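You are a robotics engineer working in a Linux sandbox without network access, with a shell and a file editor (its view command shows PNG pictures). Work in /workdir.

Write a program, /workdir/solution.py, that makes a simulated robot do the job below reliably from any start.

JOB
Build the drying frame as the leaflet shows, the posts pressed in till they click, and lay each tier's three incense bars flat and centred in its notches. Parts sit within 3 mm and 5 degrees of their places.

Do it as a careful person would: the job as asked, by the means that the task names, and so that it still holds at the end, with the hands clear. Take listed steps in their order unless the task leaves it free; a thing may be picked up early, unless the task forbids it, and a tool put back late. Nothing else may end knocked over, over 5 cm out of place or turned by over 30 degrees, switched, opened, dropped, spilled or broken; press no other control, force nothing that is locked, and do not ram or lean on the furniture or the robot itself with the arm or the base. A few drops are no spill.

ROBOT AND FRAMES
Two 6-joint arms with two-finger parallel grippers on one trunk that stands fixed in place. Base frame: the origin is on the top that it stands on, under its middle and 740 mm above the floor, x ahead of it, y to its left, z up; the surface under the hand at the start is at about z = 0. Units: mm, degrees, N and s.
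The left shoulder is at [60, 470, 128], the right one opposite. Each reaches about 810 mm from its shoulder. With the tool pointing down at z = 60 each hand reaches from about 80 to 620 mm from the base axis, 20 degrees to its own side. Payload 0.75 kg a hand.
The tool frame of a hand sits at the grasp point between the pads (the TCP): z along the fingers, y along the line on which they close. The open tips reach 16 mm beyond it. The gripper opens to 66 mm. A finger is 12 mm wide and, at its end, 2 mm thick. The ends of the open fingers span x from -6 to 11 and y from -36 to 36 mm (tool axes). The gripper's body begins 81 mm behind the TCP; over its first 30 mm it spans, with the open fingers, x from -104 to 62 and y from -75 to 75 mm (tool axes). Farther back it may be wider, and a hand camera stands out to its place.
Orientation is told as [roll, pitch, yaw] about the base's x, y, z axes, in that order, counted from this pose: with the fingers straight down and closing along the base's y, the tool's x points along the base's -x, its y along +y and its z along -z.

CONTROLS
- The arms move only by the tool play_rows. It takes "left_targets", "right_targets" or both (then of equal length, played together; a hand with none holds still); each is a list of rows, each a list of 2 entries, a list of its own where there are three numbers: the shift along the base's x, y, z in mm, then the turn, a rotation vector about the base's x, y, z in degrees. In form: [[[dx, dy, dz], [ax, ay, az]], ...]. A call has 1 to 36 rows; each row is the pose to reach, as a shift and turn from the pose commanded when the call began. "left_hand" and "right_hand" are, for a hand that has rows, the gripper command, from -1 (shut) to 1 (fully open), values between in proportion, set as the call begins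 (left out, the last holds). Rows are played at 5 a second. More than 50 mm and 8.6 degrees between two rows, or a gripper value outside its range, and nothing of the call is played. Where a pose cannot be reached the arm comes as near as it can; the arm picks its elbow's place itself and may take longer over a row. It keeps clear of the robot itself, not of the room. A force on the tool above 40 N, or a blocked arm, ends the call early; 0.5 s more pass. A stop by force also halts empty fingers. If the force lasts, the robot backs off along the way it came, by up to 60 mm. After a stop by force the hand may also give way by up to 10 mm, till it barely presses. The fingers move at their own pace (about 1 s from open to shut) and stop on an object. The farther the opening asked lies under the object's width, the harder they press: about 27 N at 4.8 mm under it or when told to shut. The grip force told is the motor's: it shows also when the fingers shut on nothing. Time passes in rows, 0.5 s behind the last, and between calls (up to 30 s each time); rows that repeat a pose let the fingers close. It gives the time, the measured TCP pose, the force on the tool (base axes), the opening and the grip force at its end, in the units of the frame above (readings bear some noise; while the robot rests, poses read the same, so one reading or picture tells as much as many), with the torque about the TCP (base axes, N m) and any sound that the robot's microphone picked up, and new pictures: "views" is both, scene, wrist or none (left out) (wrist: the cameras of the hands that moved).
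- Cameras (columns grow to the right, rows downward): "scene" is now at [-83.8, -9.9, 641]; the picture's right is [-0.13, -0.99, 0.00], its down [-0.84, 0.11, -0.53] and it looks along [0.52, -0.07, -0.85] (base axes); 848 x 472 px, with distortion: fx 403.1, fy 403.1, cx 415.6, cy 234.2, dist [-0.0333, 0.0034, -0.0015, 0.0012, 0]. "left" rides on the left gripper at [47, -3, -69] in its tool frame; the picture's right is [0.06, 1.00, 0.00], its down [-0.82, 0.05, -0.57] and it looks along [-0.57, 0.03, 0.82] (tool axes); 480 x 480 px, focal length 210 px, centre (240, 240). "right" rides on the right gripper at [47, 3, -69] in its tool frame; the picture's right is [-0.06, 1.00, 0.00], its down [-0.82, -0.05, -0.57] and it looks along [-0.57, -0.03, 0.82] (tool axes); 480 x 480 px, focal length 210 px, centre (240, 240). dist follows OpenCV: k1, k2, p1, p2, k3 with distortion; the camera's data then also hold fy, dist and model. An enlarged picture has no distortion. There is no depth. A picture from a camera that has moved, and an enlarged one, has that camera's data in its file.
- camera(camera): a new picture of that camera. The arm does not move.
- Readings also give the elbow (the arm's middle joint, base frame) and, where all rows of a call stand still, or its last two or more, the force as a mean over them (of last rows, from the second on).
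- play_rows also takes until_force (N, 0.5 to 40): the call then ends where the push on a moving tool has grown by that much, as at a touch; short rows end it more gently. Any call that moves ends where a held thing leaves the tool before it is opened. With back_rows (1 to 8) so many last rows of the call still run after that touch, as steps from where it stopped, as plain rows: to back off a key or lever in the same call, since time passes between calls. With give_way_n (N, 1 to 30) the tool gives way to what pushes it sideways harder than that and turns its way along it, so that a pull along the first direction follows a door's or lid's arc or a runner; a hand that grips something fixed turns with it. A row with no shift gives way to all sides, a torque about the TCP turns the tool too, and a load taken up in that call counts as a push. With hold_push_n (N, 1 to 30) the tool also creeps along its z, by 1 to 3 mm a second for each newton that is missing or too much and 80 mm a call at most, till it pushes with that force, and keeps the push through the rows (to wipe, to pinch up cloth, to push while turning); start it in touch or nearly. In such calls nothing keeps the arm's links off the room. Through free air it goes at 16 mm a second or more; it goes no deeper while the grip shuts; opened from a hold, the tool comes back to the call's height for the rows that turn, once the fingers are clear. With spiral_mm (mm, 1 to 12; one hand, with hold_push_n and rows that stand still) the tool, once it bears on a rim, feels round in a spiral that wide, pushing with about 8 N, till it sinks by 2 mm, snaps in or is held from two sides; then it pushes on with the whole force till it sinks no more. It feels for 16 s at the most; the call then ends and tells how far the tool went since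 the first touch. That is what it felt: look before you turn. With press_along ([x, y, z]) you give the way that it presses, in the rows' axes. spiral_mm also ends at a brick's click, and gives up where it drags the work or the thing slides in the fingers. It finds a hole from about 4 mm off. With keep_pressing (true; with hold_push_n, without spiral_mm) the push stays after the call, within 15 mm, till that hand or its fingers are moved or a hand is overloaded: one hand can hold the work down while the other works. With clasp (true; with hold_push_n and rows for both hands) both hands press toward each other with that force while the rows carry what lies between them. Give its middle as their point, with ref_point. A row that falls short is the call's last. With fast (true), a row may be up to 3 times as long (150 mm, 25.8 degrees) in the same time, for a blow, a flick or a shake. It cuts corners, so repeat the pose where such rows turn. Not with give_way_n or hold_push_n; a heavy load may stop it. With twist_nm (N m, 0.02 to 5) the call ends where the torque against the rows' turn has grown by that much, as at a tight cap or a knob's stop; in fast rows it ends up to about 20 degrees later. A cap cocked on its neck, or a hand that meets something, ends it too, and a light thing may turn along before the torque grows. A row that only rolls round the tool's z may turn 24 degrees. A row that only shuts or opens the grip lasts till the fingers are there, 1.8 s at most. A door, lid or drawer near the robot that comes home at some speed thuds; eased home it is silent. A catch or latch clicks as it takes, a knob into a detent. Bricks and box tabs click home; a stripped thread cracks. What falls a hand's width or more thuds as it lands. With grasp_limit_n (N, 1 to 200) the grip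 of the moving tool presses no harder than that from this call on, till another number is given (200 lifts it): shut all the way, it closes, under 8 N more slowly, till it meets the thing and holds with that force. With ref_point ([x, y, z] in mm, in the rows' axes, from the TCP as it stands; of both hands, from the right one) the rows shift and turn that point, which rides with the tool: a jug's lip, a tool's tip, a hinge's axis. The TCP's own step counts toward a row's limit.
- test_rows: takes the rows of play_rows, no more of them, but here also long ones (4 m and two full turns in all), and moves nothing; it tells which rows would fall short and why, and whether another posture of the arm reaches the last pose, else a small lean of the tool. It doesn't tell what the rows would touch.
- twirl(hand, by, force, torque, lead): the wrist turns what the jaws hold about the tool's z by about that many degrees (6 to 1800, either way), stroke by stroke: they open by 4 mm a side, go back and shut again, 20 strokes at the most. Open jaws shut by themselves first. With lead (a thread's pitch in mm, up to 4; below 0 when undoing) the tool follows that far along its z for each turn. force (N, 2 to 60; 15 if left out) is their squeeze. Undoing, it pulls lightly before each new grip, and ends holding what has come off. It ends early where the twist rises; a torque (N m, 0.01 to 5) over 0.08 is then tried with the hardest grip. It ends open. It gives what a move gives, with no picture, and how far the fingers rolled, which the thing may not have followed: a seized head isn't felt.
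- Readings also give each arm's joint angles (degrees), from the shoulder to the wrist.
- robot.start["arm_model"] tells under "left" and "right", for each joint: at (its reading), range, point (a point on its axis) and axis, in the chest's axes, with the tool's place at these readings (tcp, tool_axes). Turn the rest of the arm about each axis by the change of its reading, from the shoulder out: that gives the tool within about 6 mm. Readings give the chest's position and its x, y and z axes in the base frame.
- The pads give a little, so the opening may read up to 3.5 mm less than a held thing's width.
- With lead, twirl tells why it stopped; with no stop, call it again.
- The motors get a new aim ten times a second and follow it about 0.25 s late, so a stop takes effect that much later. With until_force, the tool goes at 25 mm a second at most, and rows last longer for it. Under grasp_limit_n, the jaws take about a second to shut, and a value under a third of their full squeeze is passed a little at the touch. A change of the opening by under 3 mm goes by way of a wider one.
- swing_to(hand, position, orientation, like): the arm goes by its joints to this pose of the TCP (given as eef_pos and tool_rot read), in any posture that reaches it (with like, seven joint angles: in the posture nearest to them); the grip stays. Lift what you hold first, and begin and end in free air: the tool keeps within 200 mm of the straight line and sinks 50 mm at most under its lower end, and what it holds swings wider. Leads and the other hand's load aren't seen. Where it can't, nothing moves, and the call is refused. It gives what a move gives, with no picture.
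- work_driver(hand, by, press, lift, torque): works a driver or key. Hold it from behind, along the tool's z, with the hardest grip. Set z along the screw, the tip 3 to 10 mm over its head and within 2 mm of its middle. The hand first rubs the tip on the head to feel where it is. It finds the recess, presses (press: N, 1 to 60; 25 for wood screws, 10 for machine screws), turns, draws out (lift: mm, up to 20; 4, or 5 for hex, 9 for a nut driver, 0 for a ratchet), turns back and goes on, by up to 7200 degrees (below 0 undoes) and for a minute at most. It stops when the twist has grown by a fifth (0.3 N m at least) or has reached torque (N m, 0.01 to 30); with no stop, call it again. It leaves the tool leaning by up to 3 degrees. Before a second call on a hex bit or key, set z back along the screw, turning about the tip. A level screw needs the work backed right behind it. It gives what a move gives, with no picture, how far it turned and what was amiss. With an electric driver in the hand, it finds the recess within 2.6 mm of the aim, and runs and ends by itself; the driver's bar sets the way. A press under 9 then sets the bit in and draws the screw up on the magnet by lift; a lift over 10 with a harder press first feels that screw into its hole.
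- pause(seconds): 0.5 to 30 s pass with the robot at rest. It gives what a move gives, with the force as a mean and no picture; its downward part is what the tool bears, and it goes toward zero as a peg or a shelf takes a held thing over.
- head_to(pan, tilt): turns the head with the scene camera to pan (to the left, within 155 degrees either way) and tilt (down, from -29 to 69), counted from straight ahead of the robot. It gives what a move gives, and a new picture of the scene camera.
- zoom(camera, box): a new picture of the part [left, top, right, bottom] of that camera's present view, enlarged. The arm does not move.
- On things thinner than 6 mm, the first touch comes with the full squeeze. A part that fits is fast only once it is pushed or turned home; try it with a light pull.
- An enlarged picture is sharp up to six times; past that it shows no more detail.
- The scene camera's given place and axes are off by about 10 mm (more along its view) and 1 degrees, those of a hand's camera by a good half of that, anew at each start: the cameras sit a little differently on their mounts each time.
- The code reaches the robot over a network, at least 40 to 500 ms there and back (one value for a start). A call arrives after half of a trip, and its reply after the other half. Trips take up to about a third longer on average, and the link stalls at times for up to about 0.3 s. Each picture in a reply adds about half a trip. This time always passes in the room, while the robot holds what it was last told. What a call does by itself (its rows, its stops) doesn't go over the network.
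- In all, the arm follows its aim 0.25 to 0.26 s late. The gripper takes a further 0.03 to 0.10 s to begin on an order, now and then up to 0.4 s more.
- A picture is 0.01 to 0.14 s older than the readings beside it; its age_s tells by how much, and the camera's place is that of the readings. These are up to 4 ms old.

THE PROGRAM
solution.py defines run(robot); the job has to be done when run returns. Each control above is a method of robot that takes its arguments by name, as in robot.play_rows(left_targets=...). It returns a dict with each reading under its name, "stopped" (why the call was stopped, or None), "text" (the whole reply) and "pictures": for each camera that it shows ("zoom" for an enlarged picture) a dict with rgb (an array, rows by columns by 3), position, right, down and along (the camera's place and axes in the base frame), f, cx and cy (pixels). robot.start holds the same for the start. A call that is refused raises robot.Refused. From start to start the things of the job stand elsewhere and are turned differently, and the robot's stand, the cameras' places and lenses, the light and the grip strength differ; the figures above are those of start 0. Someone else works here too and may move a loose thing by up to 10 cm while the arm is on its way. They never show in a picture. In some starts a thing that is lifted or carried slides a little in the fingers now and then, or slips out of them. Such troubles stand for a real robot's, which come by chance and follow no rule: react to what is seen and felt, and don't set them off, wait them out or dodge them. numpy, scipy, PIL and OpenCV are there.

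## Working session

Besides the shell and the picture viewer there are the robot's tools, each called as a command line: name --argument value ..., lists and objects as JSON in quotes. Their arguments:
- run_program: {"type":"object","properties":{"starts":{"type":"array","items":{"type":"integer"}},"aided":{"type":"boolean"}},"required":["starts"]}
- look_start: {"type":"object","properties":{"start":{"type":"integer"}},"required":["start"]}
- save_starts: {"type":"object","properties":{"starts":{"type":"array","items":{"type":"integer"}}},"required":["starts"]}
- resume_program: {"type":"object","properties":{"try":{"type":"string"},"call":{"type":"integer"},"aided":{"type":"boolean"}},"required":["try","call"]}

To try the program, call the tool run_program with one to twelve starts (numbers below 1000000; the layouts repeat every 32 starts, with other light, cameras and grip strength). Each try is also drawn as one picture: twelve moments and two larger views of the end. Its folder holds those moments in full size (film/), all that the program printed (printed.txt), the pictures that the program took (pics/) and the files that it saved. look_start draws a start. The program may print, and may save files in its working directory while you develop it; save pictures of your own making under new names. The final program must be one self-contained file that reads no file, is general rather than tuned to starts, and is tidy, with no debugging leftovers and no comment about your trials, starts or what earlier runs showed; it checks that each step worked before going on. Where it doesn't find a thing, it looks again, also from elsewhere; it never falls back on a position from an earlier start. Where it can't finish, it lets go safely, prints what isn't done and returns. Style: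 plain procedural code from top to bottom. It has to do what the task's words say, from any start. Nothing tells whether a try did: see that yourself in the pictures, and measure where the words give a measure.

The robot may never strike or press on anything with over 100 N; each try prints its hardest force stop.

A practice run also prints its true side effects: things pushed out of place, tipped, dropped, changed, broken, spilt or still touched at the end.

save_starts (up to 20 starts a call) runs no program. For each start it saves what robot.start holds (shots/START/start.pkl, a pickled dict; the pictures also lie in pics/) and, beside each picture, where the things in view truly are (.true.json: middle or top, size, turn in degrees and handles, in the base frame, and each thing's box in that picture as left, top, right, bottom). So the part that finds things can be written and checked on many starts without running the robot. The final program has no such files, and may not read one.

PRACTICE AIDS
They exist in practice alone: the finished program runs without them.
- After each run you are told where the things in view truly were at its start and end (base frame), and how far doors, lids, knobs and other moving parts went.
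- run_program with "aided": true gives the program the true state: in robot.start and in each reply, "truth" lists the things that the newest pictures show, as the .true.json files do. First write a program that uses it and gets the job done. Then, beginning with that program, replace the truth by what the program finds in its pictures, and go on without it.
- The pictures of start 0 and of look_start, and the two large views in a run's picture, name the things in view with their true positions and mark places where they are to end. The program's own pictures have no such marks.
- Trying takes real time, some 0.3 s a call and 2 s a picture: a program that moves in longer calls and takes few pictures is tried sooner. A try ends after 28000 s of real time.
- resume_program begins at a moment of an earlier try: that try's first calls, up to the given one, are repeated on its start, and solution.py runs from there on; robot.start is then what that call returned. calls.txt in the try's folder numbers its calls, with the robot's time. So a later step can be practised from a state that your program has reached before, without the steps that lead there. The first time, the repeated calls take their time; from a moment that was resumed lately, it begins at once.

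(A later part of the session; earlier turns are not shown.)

```bash
cd /workdir; cat src/f_find.py
```

```text
# ---------------------------------------------------------------- finding the things

NEEDED = {"base": 1, "holder": 1, "post": 4, "rail": 6, "green": 3, "red": 3, "yellow": 3}
STEPS = {("post", 0): "the posts",
         ("rail", 0): "the lowest rails", ("green", 0): "the green bars",
         ("rail", 1): "the middle rails", ("red", 1): "the red bars",
         ("rail", 2): "the top rails", ("yellow", 2): "the yellow bars"}
HOLDER_SEATS = [shift(x, 0, 51) @ turn("y", -90) for x in (-69.75, -23.25, 23.25, 69.75)]
ROLLS = {"rail": (0, 90, -90, 180), **{colour: (0, 90) for colour in TIERS}}
CELL = 3.5
PLAN = np.stack(np.meshgrid(np.arange(-190, 820, CELL), np.arange(-680, 680, CELL), indexing="ij"), -1)


def things_of(kind):
    return [thing for thing in world.things if thing.kind == kind]


def parts_of(things):
    return [(SHAPES[thing.kind], thing.pose) for thing in things]


def without(things, *left_out):
    return [thing for thing in things if not any(thing is other for other in left_out)]


def corners_of(part, pose):
    return carry(pose, CORNERS * part.size / 2)


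def spine_of(part, pose):
    return carry(pose, np.outer(np.linspace(-0.46, 0.46, 24), [part.size[0], 0, 0]))


def roll_of(kind, pose):
    """By how much a part has rolled off its proper side."""
    return max(ROLLS.get(kind, (0,)), key=lambda roll: (pose @ turn("x", -roll))[2, 2])


def rolled_size(part, roll):
    return np.abs(turn("x", roll)[:3, :3] @ part.size)


def stands(thing):
    return abs(thing.pose[2, 0]) > 0.9


def lies_flat(kind, pose):
    """Whether both ends of a part rest on the table."""
    length, _, height = rolled_size(SHAPES[kind], roll_of(kind, pose))
    return pose[2, 3] + abs(pose[2, 0]) * length / 2 < height / 2 + 6


def laid_flat(kind, pose):
    roll = roll_of(kind, pose)
    return shift(*pose[:2, 3], rolled_size(SHAPES[kind], roll)[2] / 2) @ turn("z", heading(pose)) @ turn("x", roll)


def lies_awry(thing):
    if thing.kind == "post":
        return not any(norm((thing.pose - holder.pose @ seat)[:3, 3]) < 15
                       for holder in things_of("holder") for seat in HOLDER_SEATS)
    return roll_of(thing.kind, thing.pose) != 0 or not lies_flat(thing.kind, thing.pose)


def level_doubt(pose, slide, spin, rise=0.0, tilt=0.0):
    """A doubt given along the table's axes, turned into the frame of the pose."""
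    return np.kron(np.eye(2), pose[:3, :3].T) * [slide, slide, rise, tilt, tilt, spin]


def levelled(view, found, model):
    """The pose found, slid along the line of sight to the height of the model pose and given its tilt."""
    eye = view.eye.pose[:3, 3]
    ray = found[:3, 3] - eye
    pose = turn("z", gap(model, found)[5]) @ model
    pose[:3, 3] = eye + ray * (model[2, 3] - eye[2]) / ray[2]
    return pose


def seen_at(view, image, points, pose, outside=0.0):
    pixels = project(view, points, pose).astype(np.float32)
    return cv2.remap(image, pixels, None, cv2.INTER_LINEAR, borderValue=outside)


def from_above(view, mask, height, outside=0.0):
    """A mask of the picture as it lies on the plan of the table, at that height."""
    points = np.dstack([PLAN, np.zeros(PLAN.shape[:2])])
    return seen_at(view, mask.astype(np.float32), points, shift(z=height), outside)


def covered_by(view, parts):
    mask = np.zeros(view.size[::-1], np.uint8)
    for part, pose in parts:
        corners = corners_of(part, pose)
        if ((corners - view.eye.pose[:3, 3]) @ view.eye.pose[:3, 2]).min() > 5:
            cv2.fillConvexPoly(mask, cv2.convexHull(project(view, corners).round().astype(np.int32)), 1)
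    return cv2.dilate(mask, np.ones((3, 3))) > 0


def filled(view, part, pose, others):
    """How much of the part's length has its colour in the picture, and how much of that length is in sight."""
    spine = spine_of(part, pose)
    pixels = project(view, spine)[None]
    free = ((pixels[0] > 0) & (pixels[0] < view.size - 1)).all(1)
    free &= ~hidden(view.eye.pose[:3, 3], spine, blocks_of(parts_of(others)))
    free &= colour_at(view, view.layers, COLOURS.index("robot"), pixels)[0] < 0.5
    own = colour_at(view, view.layers, COLOURS.index(part.colour), pixels)[0] > 0.4
    return own[free].sum() / max(free.sum(), 1), free.mean()


def relief(margin):
    """How high the things that can bear a part stand over the plan of the table, all widened by the margin."""
    heights = np.zeros(PLAN.shape[:2], np.float32)
    bearers = blocks_of(parts_of([thing for thing in world.things if not stands(thing)]))
    boxes = [carry(pose, CORNERS * (half + [margin, margin, 1])) for pose, half in bearers]
    for corners in sorted(boxes, key=lambda corners: corners[:, 2].max()):
        cells = ((corners[:, :2] - PLAN[0, 0]) / CELL).round().astype(np.int32)
        cv2.fillConvexPoly(heights, cv2.convexHull(cells[:, ::-1].copy()), corners[:, 2].max())
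    return heights


def resting_poses(heights, points, angle, length, height):
    """How a rod with that heading comes to rest on a relief, with its middle over each of the points."""
    level, along = turn("z", angle), np.linspace(-length / 2, length / 2, 16 if heights.any() else 2)
    half = len(along) // 2
    cells = (points[:, None] + np.outer(along, level[:2, 0]) - PLAN[0, 0]) / CELL
    below = sample(heights, cells[..., ::-1])
    slopes = (below[:, None, half:] - below[:, :half, None]) / (along[half:] - along[:half, None])
    middles = (below[:, :half, None] - slopes * along[:half, None]).reshape(len(points), -1)
    pitch = np.arctan(slopes.reshape(len(points), -1)[np.arange(len(points)), middles.argmax(1)])
    poses = level @ turn("y", -np.degrees(pitch))
    poses[:, :3, 3] = np.c_[points, middles.max(1) + height / 2 / np.cos(pitch)]
    return poses


def likely_places(view, part, roll, count):
    """The resting poses in which the most unexplained colour lies in the shape of the part."""
    length, width, height = rolled_size(part, roll)
    heights, known = relief(min(width / 2 - 3, 10)), parts_of(world.things)
    own = view.masks[part.colour] & ~covered_by(view, [each for each in known if each[0].colour == part.colour])
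    unseen = (view.masks["robot"] | covered_by(view, known)) & ~own
    highest, possible = cv2.dilate(heights, np.ones((41, 41))), False
    for level in (0, 12, 30, 60, 90) if world.upset else (0,):
        near = cv2.dilate(from_above(view, own, level + height / 2) * world.table, np.ones((15, 15))) > 0.5
        possible |= near & (level <= highest) & (from_above(view, own | unseen, level + height / 2, outside=1) > 0.5)
    points = np.dstack([PLAN, heights * world.upset])[possible & (world.table > 0)]
    points = points[::len(points) // 5000 + 1]
    if not len(points):
        return []
    along, across = (np.linspace(-1, 1, min(int(side / 14) + 2, 11)) for side in (length, width))
    inside = np.array([(u * (length / 2 - 4), v * (width / 2 - 4), 0) for u in along for v in across])
    around = np.array([(u, v, 0) for u in along for v in (-1, 1)] + [(u, v / 2, 0) for u in (-1, 1) for v in across])
    around = around * (np.array([length, width, 0]) / 2 + height / 2 + 5)
    own, evidence = own.astype(np.float32), (own + 0.3 * unseen).astype(np.float32)
    best, poses, places = np.zeros(len(points)), np.zeros((len(points), 4, 4)), []
    trials = [resting_poses(heights * world.upset, points[:, :2], angle, length, height) for angle in range(0, 180, 4)]
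    if world.upset and part is SHAPES["post"]:
        trials.append(np.array([shift(x, y, z + length / 2) @ STANDING for x, y, z in points]))
    for resting in trials:
        scores = seen_at(view, evidence, inside, resting, 0.3).mean(1) - seen_at(view, own, around, resting).mean(1)
        poses[scores > best], best = resting[scores > best], np.maximum(best, scores)
    while len(places) < count and best.max() > 0.42:
        top = poses[np.argmax(best)]
        places.append(top @ turn("x", roll))
        best[(np.abs(carry(inv(top), poses[:, :3, 3])) < [0.8 * length, width, 8]).all(1)] = 0
    return places


def test_place(view, kind, pose, doubt, others):
    """Fits a thing near a pose. Its score is high only if both its edges and its colour are there."""
    if kind == "holder":
        return test_holder(view, pose, doubt, others)
    body = guess(pose, doubt, [(SHAPES[kind], np.eye(4))])
    fit([view], [body], parts_of(others))
    colour, body.in_sight = filled(view, SHAPES[kind], body.pose, others)
    body.score = body.match[0] * colour ** 2
    return body


def test_holder(view, pose, doubt, others):
    """The holder is dark and partly hidden by its posts, so these are fitted with it and its colour decides."""
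    parts = [(SHAPES["holder"], np.eye(4))] + [(SHAPES["post"], seat) for seat in HOLDER_SEATS]
    others = [thing for thing in others if thing.kind != "post"]
    bodies = [guess(pose @ shift(slide * norm(doubt[0])), doubt, parts) for slide in (0, -2, 2, -4, 4)]
    for body in bodies:
        fit([view], [body], parts_of(others))
    body = max(bodies, key=lambda each: each.match[0])
    top = [filled(view, SHAPES["holder"], body.pose @ shift(0, side, 12), others) for side in (-15, 15)]
    body.score, body.in_sight = max(top)
    return body


def overlaps(kind, pose, things):
    """Whether a thing in this pose would lie within one of the others."""
    spine = spine_of(SHAPES[kind], pose)
    return any((np.abs(carry(inv(thing.pose), spine)) < SHAPES[thing.kind].size / 2).all(1).mean() > 0.25
               for thing in things)


def add_thing(kind, pose, slot=None):
    world.things.append(Record(kind=kind, pose=pose, slot=slot, foot_known=pose[2, 0] > 0.9))


def forget(thing):
    world.things = without(world.things, thing)


def lacking(kind):
    return NEEDED[kind] - len(things_of(kind))


def sits_in(thing, slot):
    return thing.slot is not None and norm((thing.slot - slot)[:3, 3]) < 1


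def placed_in(kind, tier):
    return [thing for thing in world.things for slot in slots_of(kind, tier) if sits_in(thing, slot)]


def free_slots(kind, tier):
    return [slot for slot in slots_of(kind, tier) if not any(sits_in(thing, slot) for thing in world.things)]


def steps_left():
    return [step for step in STEPS if free_slots(*step)]


def find_seated_posts(view):
    """Looks for posts in the holder and, after a mishap, for one that has dropped into a hole of the base."""
    seats = [holder.pose @ seat for holder in things_of("holder") for seat in HOLDER_SEATS]
    seats += [shift(z=3) @ world.base.pose @ slot for slot in free_slots("post", 0) if world.upset]
    for pose in seats:
        if lacking("post") and not overlaps("post", pose, world.things):
            body = test_place(view, "post", pose, level_doubt(pose, 2, 0, 0.5, 1 + 2 * world.upset), world.things)
            dbg("seat", body.pose[:3, 3], body.match, body.score, body.in_sight)  #D
            if body.score > 0.3:
                add_thing("post", body.pose)


def test_threaded(view, slot, others):
    """The best fit of a rail that hangs on its posts, at any height over its slot."""
    home = world.base.pose @ slot
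    bodies = [test_place(view, "rail", home, level_doubt(home, 0.7, 0.4, 1, 0.5), others)]
    bodies += [test_place(view, "rail", shift(z=height) @ home, level_doubt(home, 0.7, 0.4, 4, 2.5), others)
               for height in np.arange(6, entry_height("rail", slot) + 6, 12)]
    return max(bodies, key=lambda body: body.score + 0.1 * (body is bodies[0]))


def find_threaded_rails(view):
    """Looks for a rail that has dropped onto its posts."""
    due = [slot for kind, tier in steps_left()[:1] if kind == "rail" for slot in free_slots(kind, tier)]
    for slot in due if lacking("rail") else []:
        body = test_threaded(view, slot, world.things)
        dbg("threaded", body.pose[:3, 3], body.match, body.score, body.in_sight)  #D
        if lacking("rail") and body.score > 0.65:
            add_thing("rail", world.base.pose @ slot, slot)


def sight_doubt(view, pose):
    """The doubt that one picture leaves about a part: in depth, in tilt toward the camera, and in roll."""
    ray = unit((inv(pose) @ view.eye.pose)[:3, 3])
    ways = np.c_[np.r_[12 * ray, 0, 0, 0], np.r_[0, 0, 0, 12 * unit(np.cross(ray, [1, 0, 0]))],
                 np.diag([6, 0.7, 0.7, 8, 0.7, 0.7])]
    return np.linalg.cholesky(ways @ ways.T)


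def second_view(kind, pose, first):
    """A hand's view of a part, some 50 degrees round it from the first view; None if there is none."""
    def bearing(eye):
        _, side, up = (turn("z", -heading(pose)) @ (eye - pose)[:, 3])[:3]
        return np.degrees(np.arctan2(side, up))

    wanted = bearing(first.eye.pose) - 50 * np.sign(bearing(first.eye.pose))
    spine, blocks, options = spine_of(SHAPES[kind], pose), blocks_of(parts_of(world.things)), []
    for arm in [arm for arm in world.arms if not arm.load]:
        for q in viewpoints(arm, pose[:3, 3], 170) + viewpoints(arm, pose[:3, 3], 230):
            eye = tool_at(arm, q) @ arm.mount
            cost = abs(bearing(eye) - wanted) + 50 * hidden(eye[:3, 3], spine, blocks).mean()
            cost += norm(q - arm.rest) / 10 + norm((eye - pose)[:, 3]) / 6 + world.random.uniform(0, 10)
            options.append((cost, arm, tool_at(arm, q)))
    if not options:
        return None
    _, arm, viewpoint = min(options, key=lambda each: each[0])
    set_grip(arm, 66)
    go_to(arm, viewpoint)
    view = hand_view(arm)
    park(arm)
    return tied(view, kind, pose)


def tied(view, kind, pose):
    """Sets a camera's place by the things that lie around a part."""
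    landmarks = frame_things() + [thing for thing in loose_things() if not lies_awry(thing)]
    view.eye = guess(view.eye.pose, [2, 2, 2, 0.2, 0.2, 0.2])
    fit([view], [guess(np.eye(4), np.zeros(6), parts_of(landmarks))], [(SHAPES[kind], pose)], sought=[])
    dbg("tied", view.eye.doubt @ view.eye.steps)  #D
    view.eye = guess(view.eye.pose, np.zeros(6))
    return view


def triangulate(kind, pose, first, second):
    """Fits to both views a part that the first one shows in this pose."""
    others = frame_things() + loose_things()
    body = guess(pose, sight_doubt(first, pose), [(SHAPES[kind], np.eye(4))])
    fit([first], [body], parts_of(others), sought=[], reaches=(8, 4))
    fit([second, first], [body], parts_of(others))
    colour = filled(second, SHAPES[kind], body.pose, others)[0]
    body.score = body.match.mean() * colour ** 2 + 0.03 * (roll_of(kind, pose) == 0) + 0.03 * lies_flat(kind, body.pose)
    dbg("two views", roll_of(kind, pose), body.pose[:3, 3], heading(body.pose), body.pose[2, :2], body.match, body.shown, body.score)  #D
    snap(f"two{int(100 * body.score)}_", [second, first], [body])  #D
    return body


def sightings(view, kind):
    """The (score, pose) in which one view shows parts of a kind, best first. They lie on the table or,
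    after a mishap, any way up and on other things."""
    found = []
    for roll in ROLLS.get(kind, (0,)) if world.upset else (0,):
        for pose in likely_places(view, SHAPES[kind], roll, lacking(kind) + 3):
            flat = lies_flat(kind, pose)
            doubt = (15, 3, 20, 1) if kind == "base" else (5, 3, 8, 0.5 if flat else 6)
            body = test_place(view, kind, pose, level_doubt(pose, *doubt), world.things)
            dbg("place", kind, roll, flat, body.pose[:3, 3], heading(body.pose), body.pose[2, 0], body.match, body.score, body.in_sight)  #D
            if body.score > 0.4 if world.upset else min(body.score, body.in_sight) > 0.5:
                found.append((body.score + 0.03 * flat, levelled(view, body.pose, pose) if flat else body.pose))
    return sorted(found, key=lambda each: -each[0])


def examine(kind, pose, score, first):
    """One picture tells little about how a fallen part lies, so a second one has to bear it out."""
    second = second_view(kind, pose, first)
    body, upright = Record(pose=pose, score=score - 0.1), pose @ turn("x", -roll_of(kind, pose))
    if second:
        bodies = [triangulate(kind, upright @ turn("x", roll), first, second) for roll in ROLLS.get(kind, (0,))]
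        bodies += [triangulate(kind, other, second, first) for _, other in sightings(second, kind)[:4]]
        body = max(bodies, key=lambda each: each.score)
    if body.score < min(0.8, 0.85 - 0.04 * world.mishaps):
        world.mirages.append(Record(kind=kind, pose=pose))
    elif lies_flat(kind, body.pose):
        add_thing(kind, levelled(first, body.pose, laid_flat(kind, body.pose)))
    else:
        add_thing(kind, body.pose)


def find_lying(view, kind):
    for score, pose in sightings(view, kind) if lacking(kind) else []:
        if lacking(kind) and not overlaps(kind, pose, world.things + world.mirages):
            if world.upset and kind != "holder":
                examine(kind, pose, score, view)
            else:
                add_thing(kind, pose)


def find_missing(view):
    """Adds the things that the view shows and that are not known yet."""
    find_lying(view, "base")
    find_lying(view, "holder")
    find_seated_posts(view)
    if world.upset:
        find_threaded_rails(view)
    for kind in ("rail", *TIERS, "post"):
        find_lying(view, kind)


def frame_things():
    return [world.base] + [thing for thing in world.things if thing.slot is not None]


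def loose_things():
    return without(world.things, *frame_things(), *[arm.load for arm in world.arms])


def frame_parts():
    """The frame as far as it is built, in the frame of its base. The bars are too lumpy to go by."""
    return [(part, inv(world.base.pose) @ pose) for part, pose in parts_of(without(frame_things(), *laid_bars()))]


def laid_bars():
    return [thing for thing in frame_things() if thing.kind in TIERS]


def move_frame(pose):
    world.base.pose = pose
    for thing in frame_things()[1:]:
        thing.pose = pose @ thing.slot


def locate_frame(view, others):
    """Follows the frame if it has slid a little on the table."""
    frame = guess(world.base.pose, [3, 3, 0, 0, 0, 1], frame_parts())
    fit([view], [frame], others)
    dbg("frame", frame.doubt @ frame.steps, frame.match)  #D
    if frame.match[0] < 0.5:
        raise Trouble("the frame is not where it was")
    move_frame(frame.pose)


def find_frame(view):
    """Looks for the frame where it was and all around."""
    frames = [guess(world.base.pose, [3, 3, 0, 0, 0, 1], frame_parts())]
    frames += [guess(world.base.pose @ shift(x, y), [22, 22, 0, 0, 0, 10], frame_parts())
               for x in (0, -35, 35, -70, 70, -105, 105) for y in (0, -50, 50, -100, 100)]
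    for tried, frame in enumerate(frames, 1):
        fit([view], [frame], parts_of(laid_bars()))
        if frame.match[0] > 0.75:
            break
    frame = max(frames[:tried], key=lambda frame: frame.match[0])
    dbg("find frame", tried, gap(world.base.pose, frame.pose), frame.match)  #D
    if frame.match[0] < 0.5:
        raise Trouble("the frame is not in sight")
    move_frame(frame.pose)


def forget_moved(view):
    """Follows the loose things that have shifted a little, and forgets those that have left their places."""
    for thing in loose_things():
        doubt = level_doubt(thing.pose, 2, 1, 3, 0.5)
        body = test_place(view, thing.kind, thing.pose, doubt, without(world.things, thing))
        if body.in_sight > 0.3 and body.score < (0.3 if thing.kind == "post" else 0.45):
            dbg("gone", thing.kind, thing.pose[:3, 3], body.score, body.in_sight)  #D
            forget(thing)
        elif min(body.score, body.match[0]) > 0.7 and norm((body.pose - thing.pose)[:3, 3]) > 3:
            thing.pose = levelled(view, body.pose, thing.pose)


def find_table(view):
    """Measures the blue table top; the walls stand at its far and right edges."""
    blue = PLAN[cv2.morphologyEx(from_above(view, view.masks["table"], 0), cv2.MORPH_OPEN, np.ones((9, 9))) > 0.5]
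    if len(blue) < 5000:
        raise Trouble("the table is not in sight")
    low, high = np.percentile(blue, [0.1, 99.9], axis=0)
    world.far, world.right = high[0], min(low[1], -585)
    world.table = ((PLAN > low + 15) & (PLAN < high - 15)).all(-1).astype(np.float32)


def find_leaflet(view):
    """Measures the foot of the leaflet, which leans against the far wall behind the base: x and both ends in y."""
    x, y = world.base.pose[:2, 3]
    paper = from_above(view, ~np.any(list(view.masks.values()), 0), 0)
    paper = cv2.morphologyEx(paper, cv2.MORPH_OPEN, np.ones((3, 3))) > 0.5
    paper &= (PLAN[..., 0] > x + 95) & (PLAN[..., 0] < world.far - 100) & (np.abs(PLAN[..., 1] - y) < 330)
    patches = cv2.connectedComponents(paper.astype(np.uint8))[1]
    cells = PLAN[paper & (patches == np.bincount(patches[paper], minlength=1).argmax())]
    foot, low, high = world.far - 205, y - 270, y + 270
    if len(cells) > 300:
        foot = np.percentile(cells[:, 0], 1) - 3
        low, high = np.percentile(cells[cells[:, 0] < foot + 48, 1], [1, 99])
        low, high = min(low - 8, high - 420), max(high + 8, low + 420)
    world.leaflet = foot, low, high
    world.table[(PLAN[..., 0] > foot + 10) & (low < PLAN[..., 1]) & (PLAN[..., 1] < high)] = 0
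```

```bash
cd /workdir; cat src/h_cal.py src/i_grip.py
```

```text
# ---------------------------------------------------------------- calibration

# The unknowns: for each arm six joint offsets and six of its camera's mount, then x, y and turn of the base.
CALIBRATION_DOUBT = np.array(2 * [2, 1.5, 1.5, 3, 2, 2.5, 4, 4, 4, 0.4, 0.4, 0.4] + [25, 25, 2.5])
SCENE_DOUBT = [15, 15, 20, 1.2, 1.2, 1.2]


def built_mount(arm):
    side = -SIDES[arm.name]
    return shift(47, 2.8 * side, -67.8) @ turn("z", 3.45 * side) @ turn("y", -35.1) @ turn("z", 90)


def calibrated(values, arm, base):
    """The joint offsets, camera mount and base pose that these values stand for."""
    own = values[:12] if arm is world.arms[0] else values[12:24]
    return own[:6], built_mount(arm) @ pose_of(own[6:]), base @ pose_of([*values[24:26], 0, 0, 0, values[26]])


def expected_eye(values, shot, base):
    """Where the camera of a shot should be, seen from the tool or from the base."""
    offsets, mount, base = calibrated(values, shot.arm, base)
    return mount if shot.joints is None else inv(base) @ tool_at(shot.arm, shot.joints + offsets) @ mount


def eye_slopes(values, shot, base):
    eye = expected_eye(values, shot, base)
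    return eye, np.array([six_of(inv(eye) @ expected_eye(values + 0.01 * step, shot, base)) / 0.01
                          for step in np.eye(len(values))]).T


def measure_eye(shot, values, spread, base):
    """Finds the camera's pose in a shot, starting from what is known so far."""
    eye, slopes = eye_slopes(values, shot, base)
    doubt = np.linalg.cholesky(1.5 * slopes @ spread @ slopes.T + np.diag([2, 2, 2, 0.3, 0.3, 0.3]) ** 2)
    shot.view.eye = guess(eye, doubt)
    body = guess(np.eye(4), np.zeros(6), [(shot.part, np.eye(4))])
    certainty = fit([shot.view], [body])[6:, 6:] - 0.999 * np.eye(6)
    play_in_joints = [0.3, 0.3, 0.3, 0.05, 0.05, 0.05] if shot.joints is None else [0.7, 0.7, 0.7, 0.12, 0.12, 0.12]
    shot.weight = inv(2 * doubt @ inv(certainty) @ doubt.T + np.diag(play_in_joints) ** 2)
    shot.eye, shot.good = shot.view.eye.pose, body.match[0] > 0.6 and body.shown[0] > 25
    dbg("eye", shot.arm.name, shot.joints is None, six_of(inv(eye) @ shot.eye), body.match, body.shown)  #D


def solve_calibration(values, shots, base):
    for _ in range(2):
        certainty = np.diag(CALIBRATION_DOUBT ** -2)
        pull = -certainty @ values
        for shot in [shot for shot in shots if shot.good]:
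            eye, slopes = eye_slopes(values, shot, base)
            miss = six_of(inv(eye) @ shot.eye)
            weight = shot.weight / (1 + (len(shots) > 6) * (miss @ shot.weight @ miss) / 40)
            certainty += slopes.T @ weight @ slopes
            pull += slopes.T @ weight @ miss
        values = values + np.linalg.solve(certainty, pull)
    return values, inv(certainty)


def viewpoints(arm, point, distance):
    """Postures in which the hand's camera looks down on a point from about that far."""
    random, around, postures = np.random.default_rng(1), obstacles(arm), []
    inward = -45 * SIDES[arm.name]
    for _ in range(400):
        pose = (turn("z", inward + random.uniform(-70, 70)) @ turn("y", -random.uniform(0, 50))
                @ turn("z", random.choice([0, 180, 180]) + random.uniform(-50, 50)) @ DOWN)
        sight = (pose @ arm.mount)[:3, :3] @ unit([0, -0.35, 1])
        pose[:3, 3] = point - distance * random.uniform(1, 1.3) * sight - pose[:3, :3] @ arm.mount[:3, 3]
        q = joints_for(arm, pose)
        if sight[2] < -0.7 and q[2] > 35 and q[4] > 25 and abs(q[5]) < 150 and pose[2, 3] > distance - 80:
            wobbles = [joints_for(arm, wobble @ pose) for wobble in (shift(z=-25), shift(25))]
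            if room_at(arm, [q] + wobbles, 66, around).min() >= FAR_ENOUGH:
                postures.append(q)
    return postures


def varied_viewpoints(arm, point, count):
    """Tool poses from which the hand's camera sees a point, as different in their joints as can be."""
    postures, weights = viewpoints(arm, point, 230), [2, 2, 1, 1, 1, 0.6]
    chosen = postures[:1]
    while 0 < len(chosen) < min(count, len(postures)):
        chosen.append(max(postures, key=lambda q: min(norm((q - other) * weights) for other in chosen)))
    return [tool_at(arm, q) for q in sorted(chosen, key=lambda q: q[5] * SIDES[arm.name])]


def calibrate_arms():
    """Shows each hand's camera the base from many sides and solves for the true joints, mounts and base."""
    base, shots = world.base.pose, []
    values, spread = np.zeros(27), np.diag(CALIBRATION_DOUBT ** 2)
    for arm in world.arms:
        for number, pose in enumerate(varied_viewpoints(arm, base[:3, 3], 7)):
            go_to(arm, pose)
            set_grip(arm, (66, 30)[number % 2])
            view = hand_view(arm)
            for q, part in ((None, finger_shape(opening(arm))), (read_joints(arm), SHAPES["base"])):
                shots.append(Record(arm=arm, view=view, joints=q, part=part))
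                measure_eye(shots[-1], values, spread, base)
            values, spread = solve_calibration(values, shots, base)
            arm.offsets, arm.mount, _ = calibrated(values, arm, base)
        park(arm)
    for shot in shots:
        measure_eye(shot, values, spread, base)
    values, spread = solve_calibration(values, shots, base)
    for arm in world.arms:
        arm.offsets, arm.mount, world.base.pose = calibrated(values, arm, base)
        if sum(shot.good for shot in shots if shot.arm is arm and shot.joints is not None) < 4:
            raise Trouble(f"the {arm.name} camera does not find the base")
    dbg("calibration", values, np.sqrt(np.diag(spread)), "base", world.base.pose[:3, 3], heading(world.base.pose))  #D


def calibrate_scene():
    """Finds the scene camera's true pose from an enlarged picture of the base."""
    view = scene_view(corners_of(SHAPES["base"], world.base.pose) + CORNERS * [30, 30, 0], SCENE_DOUBT)
    body = test_place(view, "base", world.base.pose, np.zeros(6), without(world.things, world.base))
    dbg("scene camera", six_of(inv(view.eye.first) @ view.eye.pose), body.match)  #D
    if body.match[0] < 0.6:
        raise Trouble("the base is not where it was")
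    correction = inv(view.eye.first) @ view.eye.pose
    world.scene_error = world.scene_error @ correction
    world.scene.eye = guess(world.scene.eye.pose @ correction, np.zeros(6))


# ---------------------------------------------------------------- choosing how to hold a part

PAD = np.array([3.5, 0.0, 12.0])
TIP_CORNERS = np.array([[-4.0, 0, 16], [10, 0, 16]])
POST_DEPTH, HOVER = 14.0, 45.0
STANDING = turn("y", -90)
# Where to hold a lying part: how far from its middle, how high the finger tips are, and at what cost.
RAIL_HOLDS = [(17, 7, 0), (17, 14, 0.7), (17, 17, 4), (50, 12, 3)]
BAR_HOLDS = [(4, 2, 0), (16, 2, 0.3), (28, 2, 1), (42, 2, 6)]


def slots_of(kind, tier=0):
    """The places of a tier's parts, in the frame of the base."""
    if kind == "post":
        return [shift(x, y, 12 - POST_DEPTH + POST_LENGTH / 2) @ STANDING for x, y in HOLES]
    if kind == "rail":
        return [shift(0, y, 26 + 28 * tier) for y in (-HOLE_Y, HOLE_Y)]
    return [shift(x, 0, 32.5 + 28 * tier) @ turn("z", 90) for x in NOTCHES]


def entry_height(kind, slot):
    """How far above its place a part begins to engage."""
    if kind == "rail":
        return 12 - POST_DEPTH + POST_LENGTH - (slot[2, 3] - 14)
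    return POST_DEPTH if kind == "post" else 13.0


def twins(thing):
    """The turns of a part that make no difference. The ends of a post look alike, but only its foot clicks."""
    ends = turn("z", np.array([0] if thing.foot_known else [0, 180]))
    rolls = turn("x", np.arange(0, 360, 15 if thing.kind == "post" else 360))
    return (ends[:, None] @ rolls).reshape(-1, 4, 4)


def post_grips(thing):
    """A post is held near its top. Where it lies, the finger tips can reach only just past its axis."""
    grips = []
    for lean in np.arange(-105, 106, 7.5):
        hand, side = turn("y", lean) @ DOWN @ shift(*-PAD), np.sign(lean)
        back = side * ((-side * carry(hand, TIP_CORNERS)[:, 0]).max() - 4.2)
        holds = [(40, 0, 0), (25, 0, 0.5)] if stands(thing) and abs(lean) <= 75 else []
        if abs(lean) >= 52:
            holds += [(35, back, 1)] + ([] if stands(thing) else [(20, back, 1.5), (5, back, 3)])
        for along, out, cost in holds:
            grips.append((shift(along) @ inv(STANDING) @ shift(out) @ hand, cost + (lean / 35) ** 2))
    return grips


def flat_grips(thing):
    """A rail or a bar is held from above. One that has rolled over is held by its top, so that it can be tipped."""
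    roll, grips = roll_of(thing.kind, thing.pose), []
    height = rolled_size(SHAPES[thing.kind], roll)[2]
    for lean in np.arange(-45, 46, 7.5):
        hand = turn("y", lean) @ DOWN @ shift(*-PAD)
        tips_down = -height / 2 - carry(hand, TIP_CORNERS)[:, 2].min()
        holds = RAIL_HOLDS if thing.kind == "rail" else BAR_HOLDS
        for (along, rise, cost), side, end in product(holds, (-1, 1), (0, 180) if roll else (0,)):
            offset = shift(side * along, 0, tips_down + (height - 8 if roll else rise))
            grips.append((turn("x", -roll) @ turn("z", end) @ offset @ hand, cost + (lean / 35) ** 2))
    return grips


def grips_for(thing):
    """Ways to hold a part: the tool's poses in the part's frame, and how awkward each is."""
    poses, costs = zip(*(post_grips if thing.kind == "post" else flat_grips)(thing))
    return np.array(poses), np.array(costs)


def held_width(kind, grip):
    return np.abs(grip[:3, 1]).round() @ SHAPES[kind].size if kind != "post" else SHAPES[kind].size[1]


def awkwardness(arm, poses, heights, width, around):
    """The cost of working at each tool pose and at these heights above it; infinite where it can't be done."""
    cost, poses = np.zeros(poses.shape[:-2]).ravel(), poses.reshape(-1, 4, 4)
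    for height in heights:
        left = np.flatnonzero(np.isfinite(cost))
        q = joints_for(arm, shift(z=height) @ poses[left])
        room = room_at(arm, q, width, around)
        limits = np.minimum(q - JOINT_LOW, JOINT_HIGH - q)
        strain = (np.c_[(12 - limits) / 6, (45 - q[:, 2]) / 12, (35 - q[:, 4]) / 10].clip(0) ** 2).sum(1)
        strain += ((11 - room).clip(0) / 3) ** 2 * (height > 0) + (24 - room).clip(0) / 5 * (height == heights[-1])
        fits = (room > 2.5) & (q[:, 4] > 12) & (limits > 3).all(1)
        cost[left] = np.where(fits, np.maximum(cost[left], strain), np.inf)
    sight = (poses @ arm.mount)[:, :3, 2]
    return cost + (1 + sight[:, 2]) * 2


def table_costs(arm, thing, pose, grips, slacks, roll=0.0, brush=0.0):
    """For each grip: its cost at a part in this pose, with the best twin pose and opening for it.
    With roll the hand comes in askew, and the part turns into line as the fingers shut."""
    part, poses = SHAPES[thing.kind], pose @ twins(thing)
    widths = held_width(thing.kind, grips[0]) + np.array(slacks)
    propped = abs(pose[2, 0]) < 0.9 and not lies_flat(thing.kind, pose)
    around = obstacles(arm, thing, extra=[(part, pose)], brush=np.array([brush, brush, 4 * (propped or brush > 0)]))
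    approach = shift(z=widths.max() / 2 * np.sin(np.radians(abs(roll)))) @ turn("x", roll) @ grips
    costs = np.array([awkwardness(arm, poses[:, None] @ approach, (0, 6, 20, HOVER), width, around)
                      for width in widths]).reshape(-1, len(grips)) + abs(roll) / 2 + 2 * brush
    best = costs.argmin(0)
    return Record(cost=costs.min(0), pose=poses[best % len(poses)], width=widths[best // len(poses)], approach=approach)


def source_costs(arm, thing, grips):
    """Ways to take hold of a part; the askew and the tight ones only if there is no easy one."""
    ways = [table_costs(arm, thing, thing.pose, grips, (24, 14, 8))]
    if ways[0].cost.min() > 10 and thing.kind != "post":
        ways += [table_costs(arm, thing, thing.pose, grips, (10,), roll) for roll in (-16, -8, 8, 16)]
    if min(way.cost.min() for way in ways) > 20:
        ways += [table_costs(arm, thing, thing.pose, grips, (8,), brush=brush) for brush in (4, 8)]
    return ways


def goal_costs(arm, thing, goals, grips, heights, slack):
    """For each grip: its cost at the best of some goals for the part, and which that is."""
    width = held_width(thing.kind, grips[0]) + slack
    costs = awkwardness(arm, goals[:, None] @ grips, heights, width, obstacles(arm, thing)).reshape(-1, len(grips))
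    return costs.min(0), costs.argmin(0)


def slot_costs(arm, thing, slot, grips):
    slots, top = slot @ twins(thing), entry_height(thing.kind, slot) + 15
    cost, best = goal_costs(arm, thing, world.base.pose @ slots, grips, (0, 6, top / 2, top, top + 10), 8)
    return Record(cost=cost, pose=slots[best], in_frame=True)


def tipping_costs(arm, thing, roll, grips):
    """The goals here are tilted so far that the rolled part, when let go, falls a quarter turn back."""
    part = SHAPES[thing.kind]
    tilt = turn("x", roll - np.sign(roll) * (58 if thing.kind == "rail" and roll != 180 else 50))
    rise = 1 - corners_of(part, tilt)[:, 2].min() - part.size[2] / 2
    goals = np.array([shift(z=rise) @ spot @ turn("z", end) @ tilt for spot in free_spots(thing) for end in (0, 180)])
    cost, best = goal_costs(arm, thing, goals, grips, (0, 8, 25, HOVER), 0)
    return Record(cost=cost + best / 20, pose=goals[best])


def best_plan(arm, thing, grips, source, target):
    total = grips[1] + source.cost + target.cost + world.random.uniform(0, min(world.mishaps, 4), len(source.cost))
    i = total.argmin()
    return Record(cost=total[i], arm=arm, thing=thing, pose=source.pose[i], grip=grips[0][i], width=source.width[i],
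                  approach=source.approach[i], goal=target.pose[i], in_frame=hasattr(target, "in_frame"))


def cheapest(plans):
    return min(plans, key=lambda plan: plan.cost, default=Record(cost=np.inf))


def separations(kind, poses, boxes):
    """For each pose of a part: its gap to the nearest of the boxes."""
    return np.min([separation(poses, SHAPES[kind].size / 2, np.broadcast_to(pose, poses.shape), half)
                   for pose, half in boxes], 0)


def free_spots(thing, keep_off=()):
    """Places on the open table between the arms where a part can be laid, the roomiest and nearest first."""
    size = SHAPES[thing.kind].size
    spots = np.array([shift(x, y, size[2] / 2) @ turn("z", angle) for x in range(110, 480, 25)
                      for y in range(-300, 301, 25) for angle in range(0, 360 if thing.foot_known else 180, 30)])
    wide = [(Record(size=part.size + 100), pose) for part, pose in parts_of(keep_off)]
    poses, halves = obstacles(world.arms[0], thing, extra=wide)
    room = separations(thing.kind, spots, zip(poses[1:], halves[1:]))
    cost = norm((spots[:, :2, 3] - [180, 0]) * [0.6, 1], axis=1) / 30 - room.clip(0, 40) / 6
    chosen = []
    for i in np.argsort(cost):
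        if room[i] > 14 and len(chosen) < 40 and all(np.abs(gap(spots[i], other)).max() > 26 for other in chosen):
            chosen.append(spots[i])
    return chosen


def plan_move(things, slots, keep_off=()):
    """How to take one of the things to one of the slots, or else to a spot from where it can get there.
    With no slots it is laid on any free spot. The cost is infinite if there is no way."""
    model, grips = things[0], grips_for(things[0])
    sources = [(arm, thing, source) for arm in world.arms for thing in things
               for source in source_costs(arm, thing, grips[0]) if np.isfinite(source.cost).any()]
    roll = roll_of(model.kind, model.pose)
    if roll:
        targets = {arm.name: tipping_costs(arm, model, roll, grips[0]) for arm in world.arms}
        return cheapest([best_plan(arm, thing, grips, source, targets[arm.name]) for arm, thing, source in sources])
    targets = [(arm, slot_costs(arm, model, slot, grips[0])) for arm in world.arms for slot in slots]
    best = cheapest([best_plan(arm, thing, grips, source, target)
                     for arm, thing, source in sources for placer, target in targets if placer is arm])
    for number, spot in enumerate(free_spots(model, keep_off) if sources and best.cost > 12 else []):
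        stops = {arm.name: table_costs(arm, model, spot, grips[0], (16,)) for arm in world.arms}
        relay = cheapest([best_plan(arm, thing, grips, source, stops[arm.name]) for arm, thing, source in sources])
        onward = [best_plan(arm, model, grips, stops[arm.name], target).cost for arm, target in targets]
        relay.cost += 8 + min(onward, default=0)
        best = cheapest([best, relay])
        if best.cost < 12 + number:
            break
    return best


def plan_next(due, slots):
    """The next part to move and how, or None. What lies awry is taken first. If the parts that are due
    can't be got at, a neighbour has to make way."""
    def distance(thing):
        return separations(thing.kind, thing.pose[None], [(pose, part.size / 2) for part, pose in parts_of(due)])[0]

    parts = without(loose_things(), *things_of("holder"))
    awry = sorted(filter(lies_awry, parts), key=lambda thing: -thing.pose[2, 3])
    choices = [([thing], slots if thing.kind == due[0].kind else []) for thing in awry] + [(without(due, *awry), slots)]
    choices += [([thing], []) for thing in sorted(without(parts, *due), key=distance) if distance(thing) < 40]
    for things, goals in choices:
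        plan = plan_move(things, goals, [] if goals else due) if things else cheapest([])
        if np.isfinite(plan.cost):
            return plan
    return None


def plan_drag(thing):
    """How to drag a part, under the shut finger tips, toward a place where the fingers get round it; or None."""
    length, _, height = rolled_size(SHAPES[thing.kind], roll_of(thing.kind, thing.pose))
    level, grips = shift(*thing.pose[:3, 3]) @ turn("z", heading(thing.pose)), grips_for(thing)[0]
    tips = product((-0.37, 0, 0.37), range(-30, 31, 10), (-20, 0, 20), (90, -90))
    hands = np.array([level @ shift(along * length) @ turn("x", lean) @ shift(z=height / 2) @ turn("y", rake)
                      @ turn("z", angle) @ DOWN @ shift(-3, 0, -16) for along, lean, rake, angle in tips])
    around = {arm.name: obstacles(arm, thing) for arm in world.arms}
    ways = product((0, 40, -40, 70, -70, 100, -100, 140, -140, 190, -190), (0, 20, -20, 40, -40))
    for way in [level[:3, :2] @ way for way in sorted(ways, key=lambda way: abs(way[0]) + 2.5 * abs(way[1]))[1:]]:
        passed = np.array([shift(*part * way) @ thing.pose for part in np.linspace(0, 1, 12)])
        room = separations(thing.kind, passed, zip(*around["left"]))
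        if room.min() < min(room[0], 0) - 3:
            continue
        if all(table_costs(arm, thing, passed[-1], grips, (14, 8)).cost.min() > 25 for arm in world.arms):
            continue
        for stroke, arm in product((way, 30 * unit(way)), world.arms):
            costs = sum(awkwardness(arm, shift(*part * stroke) @ hands, (0, 10, HOVER), 0, around[arm.name])
                        for part in np.linspace(0, 1, 5))
            if np.isfinite(costs).any():
                return Record(arm=arm, thing=thing, stroke=stroke, touch=inv(thing.pose) @ hands[costs.argmin()])
    return None
```

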